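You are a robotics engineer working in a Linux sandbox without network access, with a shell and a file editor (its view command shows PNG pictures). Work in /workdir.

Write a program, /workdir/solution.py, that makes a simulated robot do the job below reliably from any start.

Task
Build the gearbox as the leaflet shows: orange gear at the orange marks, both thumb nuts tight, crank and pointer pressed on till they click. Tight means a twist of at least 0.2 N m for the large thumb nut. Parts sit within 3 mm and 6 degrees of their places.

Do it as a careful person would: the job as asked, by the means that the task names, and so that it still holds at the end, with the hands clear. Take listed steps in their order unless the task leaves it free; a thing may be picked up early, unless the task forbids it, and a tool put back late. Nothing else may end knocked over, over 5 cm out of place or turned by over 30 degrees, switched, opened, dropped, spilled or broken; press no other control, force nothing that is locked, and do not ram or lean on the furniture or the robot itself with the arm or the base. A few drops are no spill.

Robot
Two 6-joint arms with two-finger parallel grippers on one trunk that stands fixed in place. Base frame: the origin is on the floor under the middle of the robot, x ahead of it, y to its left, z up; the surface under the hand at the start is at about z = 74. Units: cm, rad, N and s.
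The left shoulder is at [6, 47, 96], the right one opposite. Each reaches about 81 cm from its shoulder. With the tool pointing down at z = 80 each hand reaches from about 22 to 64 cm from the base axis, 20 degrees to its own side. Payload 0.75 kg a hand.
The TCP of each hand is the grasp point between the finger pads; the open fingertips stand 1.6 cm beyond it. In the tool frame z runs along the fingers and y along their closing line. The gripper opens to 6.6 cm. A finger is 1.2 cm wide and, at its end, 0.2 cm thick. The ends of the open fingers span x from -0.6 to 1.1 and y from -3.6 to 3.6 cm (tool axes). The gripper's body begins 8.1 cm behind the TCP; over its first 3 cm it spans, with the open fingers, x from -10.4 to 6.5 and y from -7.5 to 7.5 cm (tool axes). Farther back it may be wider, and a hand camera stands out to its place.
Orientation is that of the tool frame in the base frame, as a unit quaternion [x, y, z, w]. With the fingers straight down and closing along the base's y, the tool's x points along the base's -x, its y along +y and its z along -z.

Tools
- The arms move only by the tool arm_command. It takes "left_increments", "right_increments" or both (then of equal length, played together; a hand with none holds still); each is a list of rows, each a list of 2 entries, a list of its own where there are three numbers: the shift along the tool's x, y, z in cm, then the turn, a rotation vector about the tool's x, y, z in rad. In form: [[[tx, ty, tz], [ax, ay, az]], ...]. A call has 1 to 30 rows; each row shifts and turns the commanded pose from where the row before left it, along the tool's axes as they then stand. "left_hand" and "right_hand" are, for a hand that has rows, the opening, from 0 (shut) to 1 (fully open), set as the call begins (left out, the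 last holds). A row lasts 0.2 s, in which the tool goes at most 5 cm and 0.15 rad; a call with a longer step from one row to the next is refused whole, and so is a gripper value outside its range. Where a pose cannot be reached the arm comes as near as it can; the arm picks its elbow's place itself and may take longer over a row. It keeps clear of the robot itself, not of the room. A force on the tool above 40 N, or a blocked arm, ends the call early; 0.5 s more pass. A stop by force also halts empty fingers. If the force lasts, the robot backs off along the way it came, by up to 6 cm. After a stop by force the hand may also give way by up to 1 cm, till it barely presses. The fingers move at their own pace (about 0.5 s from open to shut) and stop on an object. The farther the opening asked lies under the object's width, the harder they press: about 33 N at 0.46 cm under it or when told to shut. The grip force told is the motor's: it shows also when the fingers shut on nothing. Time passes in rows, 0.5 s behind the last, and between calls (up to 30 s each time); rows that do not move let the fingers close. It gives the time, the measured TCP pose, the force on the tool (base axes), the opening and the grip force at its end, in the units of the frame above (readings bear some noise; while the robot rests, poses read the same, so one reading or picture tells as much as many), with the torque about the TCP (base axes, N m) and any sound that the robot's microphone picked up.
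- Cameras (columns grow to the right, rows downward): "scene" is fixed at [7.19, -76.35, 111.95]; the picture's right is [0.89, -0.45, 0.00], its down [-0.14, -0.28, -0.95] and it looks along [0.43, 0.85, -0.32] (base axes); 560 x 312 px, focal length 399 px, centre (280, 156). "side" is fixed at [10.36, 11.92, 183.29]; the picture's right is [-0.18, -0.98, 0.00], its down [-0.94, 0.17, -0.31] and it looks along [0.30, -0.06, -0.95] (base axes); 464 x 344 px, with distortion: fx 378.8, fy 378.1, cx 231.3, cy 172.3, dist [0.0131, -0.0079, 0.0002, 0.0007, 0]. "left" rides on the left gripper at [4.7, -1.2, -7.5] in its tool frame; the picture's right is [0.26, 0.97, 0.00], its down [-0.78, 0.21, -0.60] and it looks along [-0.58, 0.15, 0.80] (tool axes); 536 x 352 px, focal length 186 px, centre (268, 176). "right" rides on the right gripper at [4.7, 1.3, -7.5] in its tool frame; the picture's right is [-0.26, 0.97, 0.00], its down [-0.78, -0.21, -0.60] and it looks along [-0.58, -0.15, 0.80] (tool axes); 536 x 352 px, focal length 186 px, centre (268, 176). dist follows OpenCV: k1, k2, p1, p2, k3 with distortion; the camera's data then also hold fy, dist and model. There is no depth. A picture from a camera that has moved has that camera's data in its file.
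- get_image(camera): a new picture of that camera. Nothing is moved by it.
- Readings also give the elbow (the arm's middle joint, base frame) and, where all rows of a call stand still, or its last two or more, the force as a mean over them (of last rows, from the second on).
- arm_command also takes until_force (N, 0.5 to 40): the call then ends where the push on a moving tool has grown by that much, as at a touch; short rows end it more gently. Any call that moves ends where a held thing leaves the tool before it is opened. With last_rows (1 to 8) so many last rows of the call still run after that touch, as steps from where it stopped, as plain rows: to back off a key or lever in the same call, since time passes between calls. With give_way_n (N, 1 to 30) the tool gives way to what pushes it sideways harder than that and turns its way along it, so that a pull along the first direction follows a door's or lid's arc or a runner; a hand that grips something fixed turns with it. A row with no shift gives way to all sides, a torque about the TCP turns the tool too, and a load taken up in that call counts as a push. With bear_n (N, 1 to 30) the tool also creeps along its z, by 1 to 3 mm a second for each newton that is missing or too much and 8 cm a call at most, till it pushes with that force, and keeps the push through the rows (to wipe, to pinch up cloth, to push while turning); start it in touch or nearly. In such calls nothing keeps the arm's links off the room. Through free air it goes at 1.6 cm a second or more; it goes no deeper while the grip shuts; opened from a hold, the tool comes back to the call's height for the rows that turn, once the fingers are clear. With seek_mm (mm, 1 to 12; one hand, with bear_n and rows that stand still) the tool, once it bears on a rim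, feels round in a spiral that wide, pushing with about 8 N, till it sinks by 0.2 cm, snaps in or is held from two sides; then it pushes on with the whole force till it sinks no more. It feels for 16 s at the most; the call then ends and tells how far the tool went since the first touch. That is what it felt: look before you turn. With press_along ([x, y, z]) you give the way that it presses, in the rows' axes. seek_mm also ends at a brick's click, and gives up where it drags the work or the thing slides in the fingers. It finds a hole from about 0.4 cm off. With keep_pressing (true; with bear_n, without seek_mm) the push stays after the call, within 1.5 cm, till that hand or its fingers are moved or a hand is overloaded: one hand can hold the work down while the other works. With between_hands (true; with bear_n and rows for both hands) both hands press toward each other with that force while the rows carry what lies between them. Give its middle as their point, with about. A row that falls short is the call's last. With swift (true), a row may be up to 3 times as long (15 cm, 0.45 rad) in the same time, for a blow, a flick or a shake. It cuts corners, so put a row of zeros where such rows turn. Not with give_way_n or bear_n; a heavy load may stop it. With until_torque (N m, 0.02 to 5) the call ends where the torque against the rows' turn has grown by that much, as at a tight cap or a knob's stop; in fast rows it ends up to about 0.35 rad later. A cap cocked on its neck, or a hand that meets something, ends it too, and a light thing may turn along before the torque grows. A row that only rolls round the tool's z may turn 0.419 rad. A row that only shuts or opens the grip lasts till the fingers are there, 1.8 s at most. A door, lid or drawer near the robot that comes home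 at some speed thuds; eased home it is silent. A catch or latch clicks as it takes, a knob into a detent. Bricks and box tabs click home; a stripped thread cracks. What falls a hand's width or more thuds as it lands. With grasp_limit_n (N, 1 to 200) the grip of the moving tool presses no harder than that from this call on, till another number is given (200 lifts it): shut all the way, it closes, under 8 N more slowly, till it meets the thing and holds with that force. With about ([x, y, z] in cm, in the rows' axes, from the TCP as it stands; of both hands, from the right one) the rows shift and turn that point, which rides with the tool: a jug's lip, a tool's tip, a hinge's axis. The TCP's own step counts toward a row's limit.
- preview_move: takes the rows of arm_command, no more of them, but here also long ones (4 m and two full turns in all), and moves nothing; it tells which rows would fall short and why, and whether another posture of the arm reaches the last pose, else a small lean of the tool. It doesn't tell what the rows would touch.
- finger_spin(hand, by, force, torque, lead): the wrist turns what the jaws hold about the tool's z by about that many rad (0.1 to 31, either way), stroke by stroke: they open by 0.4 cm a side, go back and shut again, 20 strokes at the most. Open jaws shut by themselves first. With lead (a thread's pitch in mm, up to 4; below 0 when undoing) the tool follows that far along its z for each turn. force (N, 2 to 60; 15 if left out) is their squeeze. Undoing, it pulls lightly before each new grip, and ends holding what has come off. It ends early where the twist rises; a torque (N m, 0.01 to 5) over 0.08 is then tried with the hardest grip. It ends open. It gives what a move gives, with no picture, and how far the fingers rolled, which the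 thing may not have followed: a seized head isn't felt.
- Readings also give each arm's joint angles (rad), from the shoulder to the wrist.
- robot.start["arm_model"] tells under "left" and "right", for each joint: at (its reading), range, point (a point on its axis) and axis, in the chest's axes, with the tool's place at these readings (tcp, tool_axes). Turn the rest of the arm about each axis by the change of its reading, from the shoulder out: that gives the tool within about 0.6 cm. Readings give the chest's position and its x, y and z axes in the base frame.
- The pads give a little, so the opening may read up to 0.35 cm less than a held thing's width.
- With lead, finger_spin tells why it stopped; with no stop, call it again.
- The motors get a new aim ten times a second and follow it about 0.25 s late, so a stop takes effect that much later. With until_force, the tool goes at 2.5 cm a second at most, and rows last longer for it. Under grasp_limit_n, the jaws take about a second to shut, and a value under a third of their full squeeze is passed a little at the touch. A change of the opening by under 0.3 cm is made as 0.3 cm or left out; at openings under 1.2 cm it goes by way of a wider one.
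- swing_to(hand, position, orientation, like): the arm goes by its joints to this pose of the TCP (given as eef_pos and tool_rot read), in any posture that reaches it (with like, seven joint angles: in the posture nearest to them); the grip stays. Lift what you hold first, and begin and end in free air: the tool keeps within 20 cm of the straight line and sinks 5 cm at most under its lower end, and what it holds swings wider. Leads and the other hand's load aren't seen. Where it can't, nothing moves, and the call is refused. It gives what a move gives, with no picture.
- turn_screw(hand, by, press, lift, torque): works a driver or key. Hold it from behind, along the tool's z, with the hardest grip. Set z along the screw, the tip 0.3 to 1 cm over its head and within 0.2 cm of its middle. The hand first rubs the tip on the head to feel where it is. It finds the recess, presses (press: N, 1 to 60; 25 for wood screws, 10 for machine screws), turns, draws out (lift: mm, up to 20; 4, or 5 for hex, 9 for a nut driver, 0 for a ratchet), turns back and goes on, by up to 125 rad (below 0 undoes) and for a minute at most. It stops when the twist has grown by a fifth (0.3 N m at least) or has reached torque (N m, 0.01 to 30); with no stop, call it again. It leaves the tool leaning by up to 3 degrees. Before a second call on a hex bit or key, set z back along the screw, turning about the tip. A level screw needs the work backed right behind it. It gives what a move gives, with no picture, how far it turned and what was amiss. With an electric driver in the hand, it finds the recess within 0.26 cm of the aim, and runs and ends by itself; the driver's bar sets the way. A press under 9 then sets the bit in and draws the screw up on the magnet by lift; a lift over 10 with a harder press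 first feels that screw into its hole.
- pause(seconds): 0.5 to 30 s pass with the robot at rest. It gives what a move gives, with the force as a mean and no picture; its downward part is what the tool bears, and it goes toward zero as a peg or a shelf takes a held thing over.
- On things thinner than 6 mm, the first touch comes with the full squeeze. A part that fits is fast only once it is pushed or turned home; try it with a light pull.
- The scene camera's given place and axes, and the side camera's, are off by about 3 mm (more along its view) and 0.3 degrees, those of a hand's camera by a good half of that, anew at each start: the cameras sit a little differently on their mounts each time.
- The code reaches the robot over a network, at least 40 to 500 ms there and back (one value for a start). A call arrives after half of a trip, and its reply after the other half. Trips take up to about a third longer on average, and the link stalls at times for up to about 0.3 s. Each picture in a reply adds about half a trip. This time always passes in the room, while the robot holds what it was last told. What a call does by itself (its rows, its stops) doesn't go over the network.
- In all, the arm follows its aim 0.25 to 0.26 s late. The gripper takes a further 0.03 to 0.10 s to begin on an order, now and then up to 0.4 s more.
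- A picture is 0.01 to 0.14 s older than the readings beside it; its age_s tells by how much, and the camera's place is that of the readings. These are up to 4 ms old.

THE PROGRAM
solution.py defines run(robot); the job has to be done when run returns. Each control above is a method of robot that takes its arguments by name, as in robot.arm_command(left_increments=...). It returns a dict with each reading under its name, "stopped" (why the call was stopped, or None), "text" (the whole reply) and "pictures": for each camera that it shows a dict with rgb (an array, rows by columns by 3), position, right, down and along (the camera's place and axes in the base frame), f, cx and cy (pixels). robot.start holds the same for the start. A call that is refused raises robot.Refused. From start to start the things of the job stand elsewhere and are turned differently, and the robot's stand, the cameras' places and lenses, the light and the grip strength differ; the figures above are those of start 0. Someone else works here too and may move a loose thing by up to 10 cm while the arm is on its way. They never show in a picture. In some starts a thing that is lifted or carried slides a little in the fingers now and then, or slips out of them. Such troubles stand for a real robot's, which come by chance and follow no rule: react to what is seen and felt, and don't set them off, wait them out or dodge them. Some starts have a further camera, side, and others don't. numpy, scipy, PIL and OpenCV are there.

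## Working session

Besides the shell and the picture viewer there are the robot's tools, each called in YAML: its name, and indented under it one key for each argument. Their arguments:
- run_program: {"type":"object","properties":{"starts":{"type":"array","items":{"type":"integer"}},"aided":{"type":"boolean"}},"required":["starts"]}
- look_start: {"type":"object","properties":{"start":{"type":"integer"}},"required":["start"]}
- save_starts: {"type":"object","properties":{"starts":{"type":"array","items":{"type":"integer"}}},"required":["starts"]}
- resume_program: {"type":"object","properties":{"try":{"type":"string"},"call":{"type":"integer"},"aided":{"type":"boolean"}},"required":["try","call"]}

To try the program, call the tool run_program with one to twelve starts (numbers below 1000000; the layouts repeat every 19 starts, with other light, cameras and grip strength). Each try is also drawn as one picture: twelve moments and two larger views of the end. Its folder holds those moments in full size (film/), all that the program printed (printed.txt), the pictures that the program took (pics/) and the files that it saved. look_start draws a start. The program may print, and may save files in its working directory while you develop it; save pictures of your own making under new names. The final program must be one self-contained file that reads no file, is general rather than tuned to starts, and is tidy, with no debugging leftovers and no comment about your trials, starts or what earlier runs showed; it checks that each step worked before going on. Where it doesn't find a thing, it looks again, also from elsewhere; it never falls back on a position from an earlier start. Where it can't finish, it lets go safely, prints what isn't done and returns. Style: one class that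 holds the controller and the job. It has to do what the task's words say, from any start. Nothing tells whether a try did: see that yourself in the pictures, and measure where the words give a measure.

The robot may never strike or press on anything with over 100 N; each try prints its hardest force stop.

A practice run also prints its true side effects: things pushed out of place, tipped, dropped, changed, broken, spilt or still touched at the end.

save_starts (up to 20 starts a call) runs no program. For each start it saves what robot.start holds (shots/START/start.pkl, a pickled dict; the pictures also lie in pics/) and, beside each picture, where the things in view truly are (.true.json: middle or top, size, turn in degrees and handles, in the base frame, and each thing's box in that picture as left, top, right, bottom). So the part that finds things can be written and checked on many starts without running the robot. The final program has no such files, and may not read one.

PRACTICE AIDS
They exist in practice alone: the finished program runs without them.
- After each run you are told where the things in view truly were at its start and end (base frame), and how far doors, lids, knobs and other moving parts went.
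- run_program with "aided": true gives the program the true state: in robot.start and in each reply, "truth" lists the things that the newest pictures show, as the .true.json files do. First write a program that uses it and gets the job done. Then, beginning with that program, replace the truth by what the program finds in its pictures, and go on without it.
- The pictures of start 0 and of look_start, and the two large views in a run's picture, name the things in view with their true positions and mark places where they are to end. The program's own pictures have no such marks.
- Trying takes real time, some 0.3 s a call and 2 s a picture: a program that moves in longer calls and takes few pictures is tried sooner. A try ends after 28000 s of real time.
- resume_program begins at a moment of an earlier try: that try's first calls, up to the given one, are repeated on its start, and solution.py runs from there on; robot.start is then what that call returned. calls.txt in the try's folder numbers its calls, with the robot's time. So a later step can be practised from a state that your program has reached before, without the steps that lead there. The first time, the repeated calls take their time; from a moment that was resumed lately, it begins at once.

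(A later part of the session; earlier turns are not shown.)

```bash
cd /workdir; ls; ls src tools finals; wc -l src/*.py; cat src/e_find.py
```

```text
finals
pics
runs
shots
solution.py
src
src_bak_1400
src_bak_1900
src_bak_2015
start0
tools
view
finals:
v1.py

src:
a_geo.py
b_shapes.py
c_core.py
d_motion.py
e_find.py
f_plan.py
g_hand.py
h_job.py

tools:
__pycache__
arm.py
build.py
cal9.py
dev.py
dev_full.py
dev_nut.py
dev_reach.py
ends.py
exp_all.py
exp_insert.py
geo.py
heldsup.py
hooks.py
insp.py
lg.sh
lx.sh
mv.py
off.py
ov.py
perr.py
plot.py
pv.py
replay.py
rp2.py
rp3.py
rp4.py
rp5.py
rp6.py
sheet.py
sub.py
sv.py
t_base.py
t_bore.py
t_find.py
t_flip.py
t_insp.py
t_m.py
t_m2.py
t_m3.py
t_pl.py
t_pl2.py
t_pl3.py
t_pl4.py
t_pl5.py
t_pl6.py
t_reach.py
t_vert.py
t_vote.py
t_w.py
ub.py
up.py
vis.py
   410 src/a_geo.py
   135 src/b_shapes.py
   366 src/c_core.py
   149 src/d_motion.py
   364 src/e_find.py
   209 src/f_plan.py
   262 src/g_hand.py
   407 src/h_job.py
  2302 total

    # ------------------------------------------------------------ finding

    def ground(self, view, pixel, level):
        """Where a pixel's ray meets a level."""
        camera = view.camera
        ray = camera[:3, :3] @ np.r_[(pixel - view.centre) / view.f, 1]
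        return camera[:3, 3] + ray * (level - camera[2, 3]) / min(ray[2], -1e-3)

    def known_pixels(self, view, without=None):
        """For each pixel the number of the colour that known parts should give it."""
        out = np.zeros(view.free.shape, np.uint8)
        for part in self.in_view(view, 70.):
            if without is None or without is not part and without is not part.parent:
                drawn = paint(view, part.shape.looks, inverse(view.camera) @ self.pose_of(part), out.shape)
                out[drawn > 0] = drawn[drawn > 0]
        return out

    def in_range(self, view, place):
        """Whether a place is over the table, not behind the leaflet, and seen near and steeply enough to tell things apart."""
        ray = view.camera[:3, 3] - place
        if self.leaflet is not None:
            eye, point = apply(inverse(self.leaflet), [view.camera[:3, 3], place])
            if point[2] < 0 < eye[2] and abs(eye[0] + (point - eye)[0] * eye[2] / (eye - point)[2]) < LEAFLET[0] / 2 + 2:
                return False
        return np.linalg.norm(ray) < min(46, 1.75 * ray[2]) and (AREA[0] < place[:2]).all() and (place[:2] < AREA[1]).all()

    def blobs(self, view, kind):
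        """Windows on the patches of a part's colour that no known part accounts for; notes which pixels can tell."""
        known = self.known_pixels(view, self.base if kind is self.base.shape else None)
        view.usable = (view.free > 0) & ~grown((known > 0) & ((known != COLOURS.index('dark')) | (kind.colour == 'dark')), 3)
        for colour in {'yellow', 'green', 'blue', 'orange', 'white' if kind is self.base.shape else 'blue'}:
            if all(part.shows != colour for part in kind.looks):
                view.usable &= ~view.masks[colour][0]
        floor = view.masks['wood'][0] | view.masks['pale' if kind.colour in ('dark', 'white') else 'grey'][0] | grown(known, 2)
        found = []
        for mask in view.masks[kind.colour]:
            mask = mask & view.usable
            joined = cv2.morphologyEx(mask.astype(np.uint8), cv2.MORPH_CLOSE if kind.colour == 'seal' else cv2.MORPH_OPEN, np.ones((2, 2)))
            _, labels, boxes, middles = cv2.connectedComponentsWithStats(joined)
            for label in np.flatnonzero(boxes[1:, 4] > 25) + 1:
                place = self.ground(view, middles[label], kind.level + .7)
                seen = apply(inverse(view.camera), place)
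                size = 2 * kind.radius * view.f / seen[2]
                if not (self.in_range(view, place) and .25 < boxes[label, 2:4].max() / size < 2.4):
                    continue
                blob = filled(grown(labels == label, 1) & mask, kind.colour == 'seal') & view.usable
                around = grown(blob, 6) & ~grown(blob, 3) & (view.free > 0)
                if floor[around].sum() < .55 * around.sum():
                    continue
                width = min(1.1 * boxes[label, 2:4].max() + size, 700)
                zoom, corner = 90 / width, middles[label] - width / 2
                cut = lambda picture: cv2.warpAffine(picture.astype(np.float32), np.c_[zoom * np.eye(2), (.5 - corner) * zoom - .5], (90, 90))
                others = {COLOURS.index(part.shows): cut(view.masks[part.shows][0]) for part in kind.looks
                          if part.shows not in (None, kind.colour)}
                found.append(Record(view=view, corner=corner, zoom=zoom, mask=cut(blob), usable=cut(view.usable) > .5, others=others,
                                    place=place, pixel=middles[label], middle=middle_of(cut(blob)),
                                    whole=(view.free[grown(blob, 2)] > 0).all() and not (blob[0].any() or blob[:, [0, -1]].any())))
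        return found

    def likeness(self, kind, blob, pose):
        """How well a part at a pose covers a blob, and how far the blob's middle lies from that of its picture."""
        drawn = paint(blob.view, kind.looks, inverse(blob.view.camera) @ pose, blob.mask.shape, blob.corner, blob.zoom)
        own = drawn == COLOURS.index(kind.colour)
        seen = own & blob.usable
        if not seen.any():
            return 0., np.zeros(2)
        both = blob.mask[seen].sum()
        value = both / (max(seen.sum(), .6 * own.sum()) + blob.mask.sum() - both)
        for number, mask in blob.others.items():
            patch = (drawn == number) & blob.usable
            value *= .7 + .3 * (mask[patch].sum() + 3) / (patch.sum() + 5)
        return value, (blob.middle - middle_of(seen)) / blob.zoom

    def guesses(self, kind, blob):
        """For each way that a part can lie, the two poses that look most like a blob."""
        found, steps = [], 48 if kind.radius > 8 else 20
        for number, rest in enumerate(kind.rests):
            trials = []
            for step in range(1 if abs(rest[2, 2]) > .99 and not kind.symmetry else steps // (kind.symmetry or 1)):
                pose = self.resting(kind, about_z(2 * np.pi * step / steps) @ rest, blob.place, kind.level)
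                for _ in range(3):
                    value, miss = self.likeness(kind, blob, pose)
                    pose = shifted(pose, blob.place - self.ground(blob.view, blob.pixel - miss, kind.level + .7))
                    if value < .1:
                        break
                trials.append(Record(value=value - .05 * (number > 0), pose=pose, centre=apply(pose, kind.centre),
                                     upright=number == 0, view=blob.view))
            found += sorted(trials, key=lambda trial: -trial.value)[:2]
        return sorted(found, key=lambda trial: -trial.value)

    def candidates(self, views, kind):
        """Where the pictures show something like a part of this kind that isn't known, the likeliest first."""
        found = [self.guesses(kind, blob)[0] for view in views for blob in self.blobs(view, kind)]
        found, places = sorted((one for one in found if one.value > .45), key=lambda one: -one.value), []
        for one in found:
            near = [place for place in places if np.linalg.norm((place.centre - one.centre)[:2]) < max(2.6, kind.radius)]
            if not near:
                one.values = {}
                places.append(one)
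            (near or [one])[0].values.setdefault(id(one.view), one.value - .45)
        return sorted(places, key=lambda place: -sum(list(place.values.values())[:3]))

    def votes(self, kind, pose, views, slack):
        """For each picture that can tell, how well it shows the part at a pose or within the slack of it, and its blob."""
        found = []
        for view in views:
            to_camera = inverse(view.camera) @ pose
            centre = apply(to_camera, kind.centre)
            if centre[2] < 5:
                continue
            pixel, scale, trials = project(view, centre[None])[0], centre[2] / view.f, []
            for blob in view.blobs:
                if np.linalg.norm(blob.pixel - pixel) * scale < .8 * kind.radius + 2 * slack:
                    shift = view.camera[:3, :2] @ self.likeness(kind, blob, pose)[1] * scale
                    value = self.likeness(kind, blob, shifted(pose, shift))[0] * math.exp(-.15 * shift @ shift / slack ** 2)
                    trials.append((value, blob))
            if trials:
                value, blob = max(trials, key=lambda trial: trial[0])
                found.append((max(value, .25), 1. if blob.whole else .4, blob))
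            elif (pick(view.usable.view(np.uint8), project(view, apply(to_camera, kind.points[::7]))[None], 0) > 0).mean() > .9:
                found.append((.25, .5, None))
        return found

    def recognise(self, views, kind, slack):
        """The poses in which the pictures agree that a part of this kind lies that isn't known, the likeliest first."""
        for view in views:
            view.blobs = self.blobs(view, kind)

        def score(pose):
            votes = sorted(vote[:2] for vote in self.votes(kind, pose, views, slack))
            votes = np.array(votes[len(votes) > 2:] + [(.4, .2)])
            lowest = apply(pose, kind.points)[:, 2].min() - kind.level
            return votes[:, 0] @ votes[:, 1] / votes[:, 1].sum() - .06 * max(0, abs(lowest) - .3) ** 2 / slack

        ways = .2 * math.sqrt(kind.radius) * np.eye(3)[:2 if kind is self.base.shape else 3]
        slides = [lambda pose, size, way=way: shifted(pose, size * way) for way in ways]
        turns = [lambda pose, size, axis=axis: turned(pose, size * axis, apply(pose, kind.centre)) for axis in .2 * np.eye(3)]
        left, found = sorted((blob for view in views for blob in view.blobs), key=lambda blob: (not blob.whole, blob.zoom)), []
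        while left:
            starts = [(score(one.pose) - .03 * (not one.upright), one) for one in self.guesses(kind, left.pop(0)) if one.value > .35]
            trials = []
            for value, one in sorted(starts, key=lambda start: -start[0])[:4]:
                if value > max(.36, max(start[0] for start in starts) - .12):
                    value, pose = climb(score, one.pose, slides + turns[2:])
                    trials.append(Record(value=value - .03 * (not one.upright), pose=pose, rests=True))
                    if kind is not self.base.shape and .45 < value < .8:
                        value, pose = climb(score, pose, slides + turns)
                        trials.append(Record(value=value - .09, pose=pose, rests=False))
            best = max(trials, key=lambda trial: trial.value, default=None)
            if best and best.value > (.38 if kind is self.base.shape else .48):
                seen = [blob for value, _, blob in self.votes(kind, best.pose, views, slack) if value > .5]
                best.centre, best.views = apply(best.pose, kind.centre), len(seen)
                found.append(best)
                if best.value > .62:
                    left = [blob for blob in left if not any(blob.view is other.view and np.linalg.norm(blob.pixel - other.pixel) < 8 for other in seen)]
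        return apart(sorted(found, key=lambda one: -(one.value - .4) * min(one.views, 4) ** .5), max(2, .8 * kind.radius))

    def bores(self, view):
        """The round dark spots in a picture that could top a standing sleeve: their places, and how well its outline fits."""
        cell, size = .125, 560
        corner = np.r_[view.camera[:2, 3] - cell * size / 2, TABLE + 5.2]
        lens = np.array([[view.f, 0, view.centre[0]], [0, view.f, view.centre[1]], [0, 0, 1]])
        plane = lens @ (inverse(view.camera) @ frame(corner, cell * np.eye(3)))[:3, [0, 1, 3]]
        usable = (view.free > 0) & ~grown(self.known_pixels(view), 2) & view.masks['dull'][0]
        darkness, usable = (cv2.warpPerspective(picture.astype(np.float32), plane, (size, size), flags=cv2.WARP_INVERSE_MAP | cv2.INTER_LINEAR)
                            for picture in (view.maps['dark'], usable))
        rim = cv2.circle(np.zeros((11, 11), np.uint8), (5, 5), 5, 1)
        depth = (cv2.blur(darkness, (5, 5)) - cv2.dilate(darkness, rim)) * (cv2.blur(usable, (5, 5)) > .6)
        rows, columns = np.nonzero((depth > .12) & (depth == cv2.dilate(depth, np.ones((9, 9), np.uint8))))
        found = []
        for place in corner + cell * np.c_[columns, rows, 0 * rows]:
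            to_camera = inverse(view.camera) @ frame(place - 5 * UP)
            if self.in_range(view, place):
                value = outline_match(view, outline(view, self.sleeves[0].shape.edges[:1], to_camera, 1.5), to_camera, 3)
                found += [Record(place=place, value=value, eye=view.camera[:3, 3])] * bool(value > .4)
        return found

    def standing(self, views, kind, slack):
        """The poses in which the pictures agree that the bore of a standing sleeve shows, the likeliest first."""
        spots, found = [view.bores for view in views if kind is self.sleeves[0].shape], []
        for place in (spot.place for seen in spots for spot in seen):
            away = lambda spot: np.linalg.norm(spot.place - place)
            near = [spot for spot in (min(seen, key=away) for seen in spots if seen) if away(spot) < 3 * slack]
            rays = np.array([(spot.place - spot.eye) / np.linalg.norm(spot.place - spot.eye) for spot in near])
            across = np.eye(3) - rays[:, None] * rays[..., None]
            gaps = np.array([spot.place - place for spot in near])[..., None]
            shift = np.linalg.solve(across.sum(0) + np.diag([0, 0, 2 * slack]), (across @ gaps).sum(0))
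            agree = np.exp(-.5 * np.square(across @ (gaps - shift) / slack).sum((1, 2)))
            pose = frame(place + shift[:, 0] - 5 * UP)
            found.append(Record(value=agree @ [spot.value ** 2 for spot in near] - shift[2, 0] ** 2, views=len(near),
                                pose=pose, centre=apply(pose, kind.centre), rests=True))
        return apart(sorted((one for one in found if one.value > .3), key=lambda one: -one.value), 1.5)

    def sight(self, view, part, pose):
        """Takes a recognised pose as a rough measurement, and fits the outline from there."""
        ray = (pose - self.pose_of(view.hand.camera))[:3, 3]
        self.pin(part, view.hand.camera, pose, [.15, .15, 1., .1, .1, .05], aligning(UP, ray / np.linalg.norm(ray)))
        self.correct(view, [part], 10, .6, self.likeliest_step(view, part))

    def map_table(self, view):
        """Notes for each square centimetre of the table that is in sight whether it shows wood or something pale."""
        seen = apply(inverse(view.camera), GRID)
        near = np.flatnonzero((seen[:, 2] > 5) & (np.linalg.norm(seen, axis=1) < 55))
        pixels = np.round(project(view, seen[near])).astype(int)
        inside = (pixels >= 0).all(1) & (pixels < view.free.shape[::-1]).all(1)
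        near, (u, v) = near[inside], pixels[inside].T
        clear = (view.free[v, u] > 0) & ~grown(self.known_pixels(view), 3)[v, u]
        near, u, v = near[clear], u[clear], v[clear]
        self.wood[near] += .5 * (2. * view.masks['wood'][0][v, u] - 1 - self.wood[near])
        self.paper[near] += .5 * (view.masks['pale'][0][v, u] - self.paper[near])

    def on_table(self, values, points):
        """What a map of the table holds at these points."""
        cells = np.clip(np.round(points[..., :2] - AREA[0]).astype(int), 0, AREA[1] - AREA[0] - 1)
        return values.reshape(AREA[1] - AREA[0])[cells[..., 0], cells[..., 1]]

    def vacate(self, part):
        """Takes it that a part leaves bare table behind, unless its patch on the map is as large as a tray."""
        patches = cv2.connectedComponents((self.wood.reshape(AREA[1] - AREA[0]) < .4).astype(np.uint8))[1].ravel()
        for patch in set(self.on_table(patches, apply(self.pose_of(part), part.shape.cloud))) - {0}:
            if np.sum(patches == patch) < 130:
                self.wood[patches == patch] = .6

    def find_leaflet(self):
        """Finds the leaflet's lower edge, behind the base, with wood before it and paper behind it."""
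        along = np.arange(-20, 21, 2.)
        strips = [np.array([(x, y) for x in depths for y in ys]) for depths, ys in (
            ((-2, -1), along), ((1, 2), along), ((1, 2, 3), (-24, -23, 23, 24)))]
        places = self.pose_of(self.base)[:2, 3] + np.mgrid[10:34:.5, -18:18].reshape(2, -1).T
        best = 0.
        for heading in np.radians(np.arange(-40, 41, 2)):
            before, behind, beside = (places[:, None] + strip @ about_z(heading)[:2, :2].T for strip in strips)
            scores = self.on_table(self.wood, before).mean(1) + self.on_table(self.paper - self.wood, behind).mean(1) / 2
            scores += .3 * self.on_table(self.wood, beside).mean(1)
            if scores.max() > best:
                best, place, yaw = scores.max(), places[scores.argmax()], heading
        if best > .9:
            self.leaflet = frame([*place, TABLE], about_z(yaw) @ about_y(LEAFLET_LEAN) @ np.array([[0, 0, -1], [-1, 0, 0], [0, 1, 0]]))

    def face(self, hand, target, distance, heading=0., tilt=0.):
        self.travel(hand, self.clear_pose(hand, self.viewing(hand, target, distance, heading, tilt)), None if hand.held else WIDEST)

    def view_of(self, hand, target, distance, heading=0., tilt=0.):
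        for _ in range(2):
            self.face(hand, target, distance, heading, tilt)
            view = self.look(hand)
            if not self.base_moved(hand):
                break
        self.map_table(view)
        view.bores = self.bores(view)
        return view

    def look_again(self, hand, part):
        """Looks at a part on the base from another side, which tells its height from its distance."""
        place = self.pose_of(part)[:3, 3]
        sight = lambda pose: unit(apply(pose, hand.camera.pose[:3, 3]) - place)
        before = sight(self.pose_of(hand))
        ray = before @ self.pose_of(self.base)[:3, :3]
        self.cov[part.at, part.at][:3, :3] += np.outer(ray, ray) * .3 ** 2
        self.view_of(hand, place, 17., *min(SIDES, key=lambda side: sight(self.viewing(hand, place, 17., *side)) @ before))

    def base_moved(self, hand):
        """Makes sure of the base if the last picture didn't show it where it was, and tells whether that was needed."""
        if not unseen(self.base):
            return False
        self.face(hand, self.base.pose[:3, 3], 28., .4)
        self.look(hand)
        if unseen(self.base, .55):
            self.may_have_moved(40.)
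            self.find_base(hand)
        return True

    def find_base(self, hand):
        """Finds the base in this hand's pictures, however far it or the arm is from where it was thought to be."""
        spots = [] if self.base.pose is None else [self.base.pose[:2, 3]]
        for x, y in spots + [(47, 0), (52, 12), (40, 12), (40, -12), (52, -12), (30, 0)]:
            self.face(hand, np.array([x, y, TABLE]), 31., .6)
            view = self.photograph(hand)
            for found in self.recognise([view], self.base.shape, 1.)[:1]:
                if self.base.pose is None:
                    self.assume(self.base, found.pose, [4, 4, .01, .001, .001, .3])
                self.sight(view, self.base, found.pose)
                if (self.base.support or 0) > .6:
                    return
                self.may_have_moved(40.)
        raise Unfinished('the base was not found')

    def missing(self, kind=None):
        return [part for part in self.parts if part.pose is None and (kind is None or part.shape is kind)]

    def lose(self, part):
        self.vacate(part)
        part.last, part.pose, part.parent, part.seat = apply(self.pose_of(part), part.shape.centre), None, None, None

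    def inspect(self, kind, place, shift=0.):
        """Looks at a place closely from several sides, and takes over the parts of a kind that it recognises."""
        hand, views = self.hands[int(place[1] < 0)], []
        for heading, tilt in ((.6, .45), (-.6, .25), (0, -.15), (1.2, .55)):
            views.append(self.view_of(hand, place, 21., heading + .3 * shift, tilt - .2 * shift))
            if len(views) > 1 and self.adopt(views, kind, place):
                return

    def adopt(self, views, kind, place):
        """Takes over the parts of a kind that the pictures agree on. True if one of them is near the place."""
        found = [one for one in self.standing(views, kind, .35) if one.value > .65 and one.views > 1]
        found = found or [one for one in self.recognise(views, kind, .4) if one.value > .55 and one.views > 1]
        there = False
        for part, one in zip(self.missing(kind), found):
            tilt, supports = .03 if one.rests and not kind.teeth else .12, []
            self.assume(part, one.pose, [.25, .25, .25, tilt, tilt, .1])
            for view in views:
                self.set_joints(view.hand, view.joints)
                self.correct(view, [part], 7)
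                supports.append(.6 if part.support is None else part.support)
            if min(one.value, .8) + np.mean(sorted(supports)[-2:]) < 1.25:
                part.pose = None
            there |= part.pose is not None and np.linalg.norm(one.centre - place) < kind.radius + 2
        return there

    def search(self, spots, views=(), shift=0.):
        """Takes pictures of spots on the table, each from a heading, and inspects what looks like a missing part."""
        views = list(views)
        for x, y, heading in spots:
            hand = self.hands[int(y < 0)]
            views.append(self.view_of(hand, np.array([x, y, TABLE]), 31., heading))
            del views[-1].maps, views[-1].rgb
        for kind in {id(part.shape): part.shape for part in self.missing()}.values():
            most = len(self.missing(kind)) + 3
            for place in self.standing(views, kind, .7)[:most] + self.candidates(views, kind)[:most]:
                known = [apply(self.pose_of(part), part.shape.centre) for part in self.parts if part.pose is not None]
                if self.missing(kind) and np.linalg.norm(known - place.centre, axis=1).min() > 2:
                    self.inspect(kind, place.centre, shift)

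    def survey(self, shift=0., views=()):
        spots = [(30, 8, .4), (46, 22, 0), (62, 22, 0), (66, 40, 0), (56, 58, .3), (45, 42, 0), (34, 58, .2), (24, 46, 0), (28, 32, .3)]
        self.search([(x + 5 * shift, y + 4 * shift if side > 0 else min(8 - y, -2) - 4 * shift, heading + .4 * shift)
                     for side in (1, -1) for x, y, heading in spots], views, shift)

    def find_lost(self):
        """Looks for the parts that have gone from their places, near these places."""
        for part in self.missing():
            for reach in (0, 9):
                if part.pose is None and part.last is not None:
                    x, y = np.clip(part.last[:2], (24, -55), (66, 65))
                    self.search([(x - reach, y, .5), (x + reach, y, -.3), (x, y - reach, 0), (x, y + reach, .5)][:4 if reach else 2])
            part.last = None

    def get_ready(self):
        """Learns how the cameras and joints sit, and where the base, the leaflet and the parts are."""
        views = []
        for hand in self.hands:
            self.park(hand)
            self.fit_mount(hand)
        for hand in self.hands[::-1]:
            self.find_base(hand)
            place = self.base.pose[:3, 3].copy()
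            for ahead, distance, heading, tilt in ((14, 31, .6, .35), (0, 25, .9, .1), (0, 25, 0, 0), (0, 25, .5, .6)):
                views.append(self.view_of(hand, place + [ahead, 0, 0], distance, heading, tilt))
                del views[-1].maps, views[-1].rgb
                if ahead:
                    self.find_leaflet()
        self.survey(views=views)
        self.find_leaflet()
```

```bash
cd /workdir; cat src/h_job.py
```

```text
    # ------------------------------------------------------------ the job

    def offset(self, put):
        """How far a part is from its seat on the base: sideways, in height and in tilt."""
        pose = inverse(self.seat_of(put)) @ self.pose_of(put.part)
        return np.linalg.norm(pose[:2, 3]), pose[2, 3], tilt_of(pose)

    def sits(self, put, slack):
        """Whether a part is down on its seat, within a slack in cm; in doubt it is looked at from another side as well."""
        def near():
            aside, height, tilt = self.offset(put)
            return aside < slack + .05 and height < slack and tilt < min(.1, .03 + slack / 4)
        if not near() and self.height(put) < 1.1 and not put.part.shape.colour == 'dark':
            self.look_again(put.hand, put.part)
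            self.confirm(put.part)
        return near()

    def enter(self, put, mouth, depth, tries=3, aside=lambda: np.zeros(3), **options):
        """Brings the held part from above into the mouth of a hole or onto a pin, at a height over its seat."""
        for _ in range(tries):
            self.hover(put, mouth + .35, aside=aside)
            entered = self.lower(put, mouth - depth, aside=aside(), **options)
            self.may_have_moved(.5)
            self.check_hold(put.hand)
            if entered and self.height(put) < mouth - depth / 2:
                return True
            self.rise(put.hand, mouth + .4 - self.height(put), 2.)
        return False

    def twist_home(self, put):
        """Twists a bearing down its pocket, as long as it sinks."""
        aim, idle = self.carrying_pose(put, 0), 0
        self.move(put.hand, shifted(aim, .38 * UP), 1.5)
        for _ in range(7):
            before = self.height(put)
            self.work(put, aim, .24, .1 * (before > .42) * (1 + idle))
            idle = idle + 1 if before - self.height(put) < .025 else 0
            if self.height(put) < .04 or idle > (self.height(put) > .15):
                break
        self.may_have_moved(.5)
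        self.check_hold(put.hand)

    def fit_lower_bearing(self, put):
        self.carry(put, 2.2)
        for attempt in range(3):
            if attempt:
                self.rise(put.hand, .8, 2.)
            self.hover(put, .85)
            self.twist_home(put)
            if self.height(put) < (.36 if attempt else .22):
                break
        self.let_go(put, [.05, .05, .08, .04, .04, 0])
        self.rise(put.hand, 1.5)

    def fit_gear(self, put):
        gear, across = put.part, self.pose_of(self.base)[:3, 1]
        aside = 2.2 * across * np.sign(across @ (put.hand.shoulder - self.seat_of(put)[:3, 3]))
        self.carry(put, 3., aside)
        self.hover(put, 2.1, .25, 2, lambda: aside)
        for _ in range(2):
            if self.enter(put, 1.47, .45, wiggle=.09) and self.lower(put, .05, twist=.2, tries=5):
                break
        self.may_have_moved(.5)
        self.check_hold(put.hand)
        if self.height(put) > .9:
            raise Setback(f'the {gear.name} did not go into its bearing')
        self.let_go(put, [.04, .04, .1, .03, .03, .1], np.array([put.seat[0, 3], 0, DECK]))
        self.rise(put.hand, 2.5)

    def fit_sleeve(self, put):
        mouth = STUD_TOP - DECK
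        self.carry(put, mouth + 2)
        if not self.enter(put, mouth, .7, wiggle=.09):
            raise Setback('the sleeve did not go over its stud')
        self.lower(put, .6, 1.8, wiggle=.1)
        self.lower(put, .1, wiggle=.1)
        self.may_have_moved(2.)
        if self.offset(put)[0] > .7 or self.height(put) > 2.5:
            raise Setback('the sleeve did not go down its stud')
        self.let_go(put, np.zeros(6))
        self.assume(put.part, put.seat, [.03, .03, .1, .003, .003, 0], self.base)
        self.rise(put.hand, 4.)

    def fit_bridge(self, put):
        mouth = STUD_TOP - put.seat[2, 3]
        self.carry(put, mouth + 2.)
        if not self.enter(put, mouth, .7, wiggle=.09, twist=.015):
            raise Setback('the bridge did not go over the studs')
        self.lower(put, .05, .5, wiggle=.1, twist=.015)
        self.may_have_moved()
        for gear in self.gears:
            self.may_lean(gear.seat)
        self.check_hold(put.hand)
        self.let_go(put, [.05, .05, .15, .02, .02, .005])
        self.rise(put.hand, 4.)

    def fit_upper_bearing(self, put):
        self.start_on_shaft(put, tight=True)
        self.let_go(put, [.08, .08, .08, .03, .03, 0])
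        self.rise(put.hand, 1.2)

    def may_lean(self, seat):
        """Allows for the gear under a seat having leant in its lower bearing, and returns it."""
        gear = min(self.gears, key=lambda gear: abs(gear.seat[0, 3] - seat[0, 3]))
        self.loosen(gear, [.02, .02, .02, .015, .015, .05], np.array([seat[0, 3], 0, DECK]))
        return gear

    def shows_in_bore(self, view, bearing, gear):
        """Whether a picture has the colour of a gear's shaft in a bearing's bore."""
        spots = np.c_[np.vstack([ring(.15), ring(.3)]), np.full(48, .7)]
        pixels = project(view, apply(inverse(view.camera) @ self.pose_of(bearing), spots))
        return np.mean(pick(view.maps[gear.shape.colour], pixels[None]) > .2) > .4

    def start_on_shaft(self, put, tight):
        """Sets the held part on the tip of the shaft under its seat and slips it on, or pushes it on if it is a tight fit."""
        gear = self.may_lean(put.seat)
        tip = lambda: apply(self.pose_of(gear), [0, 0, gear.shape.points[:, 2].max()]) - self.seat_of(put)[:3, 3]
        self.carry(put, tip()[2] + 1.8)
        for _ in range(4):
            self.hover(put, tip()[2] + .3, aside=lambda: tip() * [1, 1, 0])
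            mouth, aside = tip()[2], tip() * [1, 1, 0]
            if tight:
                self.move(put.hand, self.carrying_pose(put, mouth - .45, aside), 1.5)
                self.press(put, mouth - .45 if mouth > 2 else .3, 12., .1)
            else:
                self.lower(put, mouth - .6, .22, wiggle=.08, aside=aside)
            self.may_have_moved(.5)
            self.may_lean(put.seat)
            view = self.check_hold(put.hand)
            entered = self.height(put) < mouth - (.2 if not tight else .12 if self.shows_in_bore(view, put.part, gear) else .3)
            if entered and not unseen(put.part, .35):
                return
            self.lean(put.hand, NO_PUSH)
            self.rise(put.hand, .6 + entered, 2.)
            if unseen(put.part, .35):
                break
        raise Setback(f'the {put.part.name} did not go over the shaft of the {gear.name}')

    def drive_bearing(self, put):
        """Pushes a bearing down its shaft and into its pocket, with a fingertip on either side of the shaft."""
        bearing = put.part
        for attempt in range(5):
            if self.sits(put, .12 + .03 * attempt) if attempt else self.height(put) < .1:
                return
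            plan = self.plan_press(shifted(self.seat_of(put), self.height(put) * UP), .8)
            hand, across = plan.hand, np.cross(plan.like[:, 1], UP)
            high_side = across * np.clip(-4 * self.pose_of(bearing)[:3, 2] @ across, -.4, .4) * (attempt > 0)
            top = lambda: apply(self.pose_of(bearing), [0, 0, .8]) + high_side
            self.reach_over(put, plan, top(), 1.3)
            self.touch(plan, top)
            self.attach(bearing, hand, np.zeros(6))
            self.press(put, .03, 26., .12 + .04 * attempt, 12. + 3 * attempt)
            self.lean(hand, NO_PUSH)
            self.attach(bearing, self.base, [.08, .08, .15, .04, .04, 0])
            self.may_lean(put.seat)
            self.rise(hand, .5)
            self.move(hand, shifted(self.pose_of(hand), .8 * UP), opening=3.6)
            self.expect(hand, bearing)

    def seat_bearing(self, put):
        """Presses a bearing down with both fingertips, on one side of its bore and then the other, until it sits level."""
        bearing = put.part
        for attempt in range(4):
            if self.sits(put, .13 + .03 * attempt) or self.offset(put)[0] > .25 and self.height(put) > .45:
                return
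            plan = self.plan_press(self.seat_of(put), .8)
            across = np.cross(plan.like[:, 1], UP)
            top = lambda side: apply(self.pose_of(bearing), [0, 0, .8]) + .5 * side * across
            first = 1 if self.pose_of(bearing)[:3, 2] @ across < 0 else -1
            self.reach_over(put, plan, top(first), 1.4)
            for side in (first, -first):
                self.tamp(plan, lambda: top(side), [7. + 4 * attempt], .1 + .04 * attempt)
                self.loosen(bearing, [.03, .03, .1, .04, .04, 0])
            self.move(plan.hand, shifted(self.pose_of(plan.hand), .8 * UP), opening=3.6)
            self.expect(plan.hand, bearing)

    def fit_nut(self, put):
        mouth = STUD_TOP - put.seat[2, 3]
        self.carry(put, mouth + 1.8)
        if not self.enter(put, mouth, .6, wiggle=.08):
            raise Setback('the thumb nut did not go over its stud')
        self.let_go(put, np.zeros(6))
        self.assume(put.part, shifted(put.seat, .8 * UP), [.08, .08, .25, .004, .004, 0], self.base)
        self.rise(put.hand, 2.5)

    def on_nut(self, put, plan, angle, height=.15):
        """The tool pose on a nut, so far into a stroke."""
        middle = np.r_[put.part.pose[:2, 3], put.seat[2, 3] + height - THREAD * angle]
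        return self.pose_of(self.base) @ frame(middle, about_z(-plan.first - angle)) @ plan.grip.frame

    def stroke(self, put, plan, start, end, step, **options):
        """Turns the hand about a nut; on the way back it keeps higher, clear of the bridge."""
        poses = [self.on_nut(put, plan, start + share * (end - start), .15 + (end < start) * min(.4, 2 * share, 2 - 2 * share))
                 for share in np.linspace(0, 1, int(abs(end - start) / step) + 2)[1:]]
        return self.follow(plan.hand, joints_for(plan.hand.shoulder, np.array(poses), STRETCH + .6)[0], **options)

    def grip_nut(self, put, plan, afresh):
        hand, goal = plan.hand, lambda: self.on_nut(put, plan, 0)
        if afresh or not hand.synced:
            self.travel(hand, self.on_nut(put, plan, 0, 2.5), plan.opening)
        self.may_have_moved(.5)
        self.loosen(put.part, [.02, .02, .08, 0, 0, 0])
        self.expect(hand, put.part)
        if not self.arrived(hand, goal, FINGERTIP, [.2, .2, .2]):
            self.steer(hand, goal, FINGERTIP, [.2, .2, .2], 3)
        self.shut_on(hand, put.part, plan.grip)

    def wrench(self, put, plan):
        """Turns a nut on in short steps and lets go. Returns the twist it bore: what was felt beyond an empty step's friction."""
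        hand, twists = plan.hand, []
        for number in range(9):
            if number == 7:
                self.set_jaws(hand, plan.opening)
            self.stroke(put, plan, .08 * number, .08 * (number + 1), .04, push=-3 * UP * (number < 7))
            arm = (self.pose_of(hand) - self.pose_of(put.part))[:3, 3] / 100
            twists.append(hand.twist + np.cross(arm, hand.force)[2])
        return sorted(twists[:7])[-2] - np.mean(twists[7:])

    def tighten(self, put):
        """Turns a nut down stroke by stroke until it resists, then on with the hardest grip until it has borne the twist.

        A nut that has slid down its stud and spins freely there has not taken the thread, and is taken to be upside down.
        """
        nut, borne, heights = put.part, [], []
        plan = self.plan_strokes(nut, frame(put.seat[:3, 3]))
        put.hand = hand = plan.hand
        for number in range(int(70 / plan.sweep)):
            self.grip_nut(put, plan, afresh=number == 0)
            heights.append(self.height(put))
            free = self.stroke(put, plan, 0, plan.sweep, .135, push=-1.5 * UP, until_torque=.15)
            self.set_jaws(hand, plan.opening)
            if free and number * plan.sweep > 16 and np.mean(heights[:2]) < .3:
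                self.rise(hand, 3.)
                self.rearrange(nut, turn_over=True)
                raise Setback('the thumb nut did not take the thread that way up')
            if free:
                nut.pose = shifted(nut.pose, -UP * min(THREAD * plan.sweep, max(0, self.height(put))))
                self.stroke(put, plan, plan.sweep, 0, .14)
                continue
            self.grip_nut(put, plan, afresh=True)
            borne.append(self.wrench(put, plan))
            if borne[-1] > TIGHT + .03 or len(borne) > 2 and min(borne[-3:]) > TIGHT / 2:
                self.doubts += [f'a thumb nut bore only {max(borne):.2f} N m'] * bool(max(borne) < TIGHT)
                self.rise(hand, 3.)
                self.expect(hand, nut)
                return
            self.stroke(put, plan, .72, 0, .14)
        raise Setback('the thumb nut did not get tight')

    def fit_cap(self, put):
        most = 18. if tilt_of(self.pose_of(put.hand) @ frame(rot=DOWN)) < .6 else 8.
        self.start_on_shaft(put, tight=False)
        self.press(put, -.4, most)
        self.may_have_moved(.5)
        self.check_hold(put.hand)
        self.let_go(put, [.05, .05, .08, .03, .03, .1])
        self.rise(put.hand, 2.5)

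    def click_home(self, put):
        """Presses the crank or the pointer down with the shut fingers until it clicks."""
        cap = put.part
        for attempt in range(3):
            if self.clicked and self.sits(put, .24 + .03 * attempt):
                return
            plan = self.plan_press(shifted(self.seat_of(put), .4 * UP), 1.6)
            top = lambda: apply(self.pose_of(cap), [0, 0, 1.6])
            self.reach_over(put, plan, top(), 0)
            self.tamp(plan, top, [12.] if self.clicked else np.arange(10., 27 + 4 * attempt, 4), .05 * attempt)
            self.loosen(cap, [.03, .03, .3, .03, .03, .1])
            self.move(plan.hand, shifted(self.pose_of(plan.hand), 2 * UP))
            self.set_jaws(plan.hand, 3.6)
            self.expect(plan.hand, cap)
        if not self.clicked:
            self.doubts.append(f'the {cap.name} was not heard to click')

    def pick_up(self, parts, seat):
        """Takes one of the parts so that it can be put on a seat, with stops on the table where that needs another grip."""
        for attempt in range(8):
            self.find_lost()
            for shift in (0, 1, -1):
                if all(part.pose is None or part.seat is not None for part in parts):
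                    self.survey(shift)
            loose = [part for part in parts if part.pose is not None and part.seat is None]
            if not loose:
                raise Unfinished(f'no {parts[0].name} was found')
            targets = lambda: np.array([self.pose_of(self.base) @ spun(seat, angle) for angle in self.spins(parts[0])])
            loose.sort(key=lambda part: np.linalg.norm((self.pose_of(part) - targets()[0])[:3, 3]))
            plans = ((part, self.plan(part, shifted_all(targets(), .2))) for part in loose)
            part, plan = next((pair for pair in plans if pair[1]), (loose[0], None))
            if plan is None:
                self.rearrange(part) if attempt % 2 else self.search([(30, 20, .3), (30, 4, .3), (30, -4, .3), (30, -20, .3)])
                continue
            self.take(part, plan)
            put = self.aim_at(plan.hand, shifted_all(targets(), .2), self.base) if plan.final else None
            if put:
                put.seat = shifted(put.seat, -.2 * UP)
                self.takes.append(put.like)
                return put
            self.set_down(plan.hand, () if plan.final else plan.targets)
            self.expect(plan.hand, part)
        raise Setback(f'no good grip was found on the {parts[0].name}')

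    def spins(self, part):
        return (0, np.pi) if part is self.bridge else np.arange(24) * np.pi / 12

    def stayed_on_seat(self, put):
        """Looks afresh whether a part that was last known over its seat is on that seat's axis, at whatever height."""
        part, place = put.part, self.seat_of(put)[:3, 3]
        last = part.last if part.pose is None else self.pose_of(part)[:3, 3]
        if last is None or np.linalg.norm((last - place)[:2]) > (3 if part.pose is None else 1.2):
            return False
        spins, seen = ROUND if part.shape.symmetry == 1 else [0], 0
        for side in SIDES:
            part.pose = part.pose if seen else None
            view = self.view_of(put.hand, self.seat_of(put)[:3, 3], 19., *side)
            if not seen:
                self.assume(part, put.seat, [.15, .15, .2, .06, .06, .1], self.base)
                self.refit(view, part, [shifted(spun(put.seat, angle), height * UP) for angle in spins for height in np.arange(0, 3, .25)])
                self.correct(view, [part], 7)
            seen = seen + 1 if (part.support or 0) > .5 else 0
            if seen == 2:
                part.last = None
                return True
        self.lose(part)
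        return False

    def free_hands(self):
        for hand in self.hands:
            if hand.held:
                self.set_down(hand)

    def fit(self, step):
        """Puts one of the step's parts on its seat and checks that it sits there, in several attempts if need be."""
        put, self.takes = None, []
        for attempt in range(8):
            self.shunned = list(self.takes)
            try:
                self.free_hands()
                pressable = lambda: step.finish and self.offset(put)[0] < step.catch + .05 * attempt
                if not (put and self.stayed_on_seat(put) and (pressable() or self.sits(put, step.slack))):
                    put, self.clicked = self.pick_up(step.parts, step.seat), False
                    step.insert(put)
                    self.expect(put.hand, put.part)
                if step.finish and self.offset(put)[0] < .9:
                    step.finish(put)
                if self.sits(put, step.slack):
                    put.part.seat = step.seat
                    return
                print(f'The {put.part.name} does not sit right; trying again.')
            except Setback as setback:
                print(f'Setback: {setback}; trying again.')
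        raise Unfinished(f'the {step.parts[0].name} could not be fitted')

    def steps(self):
        """The steps in the leaflet's order. A part that is within its step's catch of the seat's axis is not taken off again."""
        def step(parts, along, height, insert, finish=None, catch=.8, slack=.3):
            return Record(parts=parts, seat=frame([along, 0, height]), insert=insert, finish=finish, catch=catch, slack=slack)
        return ([step(self.bearings, x, 1.65, self.fit_lower_bearing, self.seat_bearing, .2) for x in POCKETS]
                + [step([gear], x, 1., self.fit_gear, slack=.4) for x, gear in zip(POCKETS, self.gears)]
                + [step(self.sleeves, x, DECK, self.fit_sleeve) for x in STUDS]
                + [step([self.bridge], 0, 7.13, self.fit_bridge)]
                + [step(self.bearings, x, 7.63, self.fit_upper_bearing, self.drive_bearing) for x in POCKETS]
                + [step(self.nuts, x, 8.13, self.fit_nut, self.tighten) for x in STUDS]
                + [step([cap], x, 9.15, self.fit_cap, self.click_home) for cap, x in ((self.pointer, 6.), (self.crank, -6.))])

    def lay_out(self):
        """Moves the small parts that the growing gearbox would bar the way to, while they can still be got at."""
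        for part in [self.pointer, self.crank] + self.nuts:
            for _ in range(3):
                try:
                    self.free_hands()
                    self.find_lost()
                    if part.pose is not None and not self.handy(part, self.lying(part), self.obstacles_later(part), 5.):
                        self.rearrange(part)
                except (Setback, Unfinished) as trouble:
                    print(f'Setback: {trouble}.')
                self.shunned = list(self.takes)

    def withdraw(self):
        """Lets go of what the hands still hold, on the table if that can be done, and takes them clear."""
        for hand in self.hands:
            try:
                if hand.held:
                    self.set_down(hand)
            except (Setback, Unfinished):
                hand.held = None
                self.set_jaws(hand, WIDEST)
        for hand in self.hands:
            self.park(hand)

    def build(self):
        left = self.steps()
        try:
            self.get_ready()
            self.lay_out()
            while left:
                self.fit(left[0])
                left.pop(0)
            print('The gearbox is built.', *(f'In doubt: {doubt}.' for doubt in self.doubts))
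        except (Unfinished, self.robot.Refused) as trouble:
            print(f'Stopped: {trouble}. Still to be fitted: {", ".join(step.parts[0].name for step in left)}.')
        self.withdraw()


def run(robot):
    GearboxBuilder(robot).build()
```

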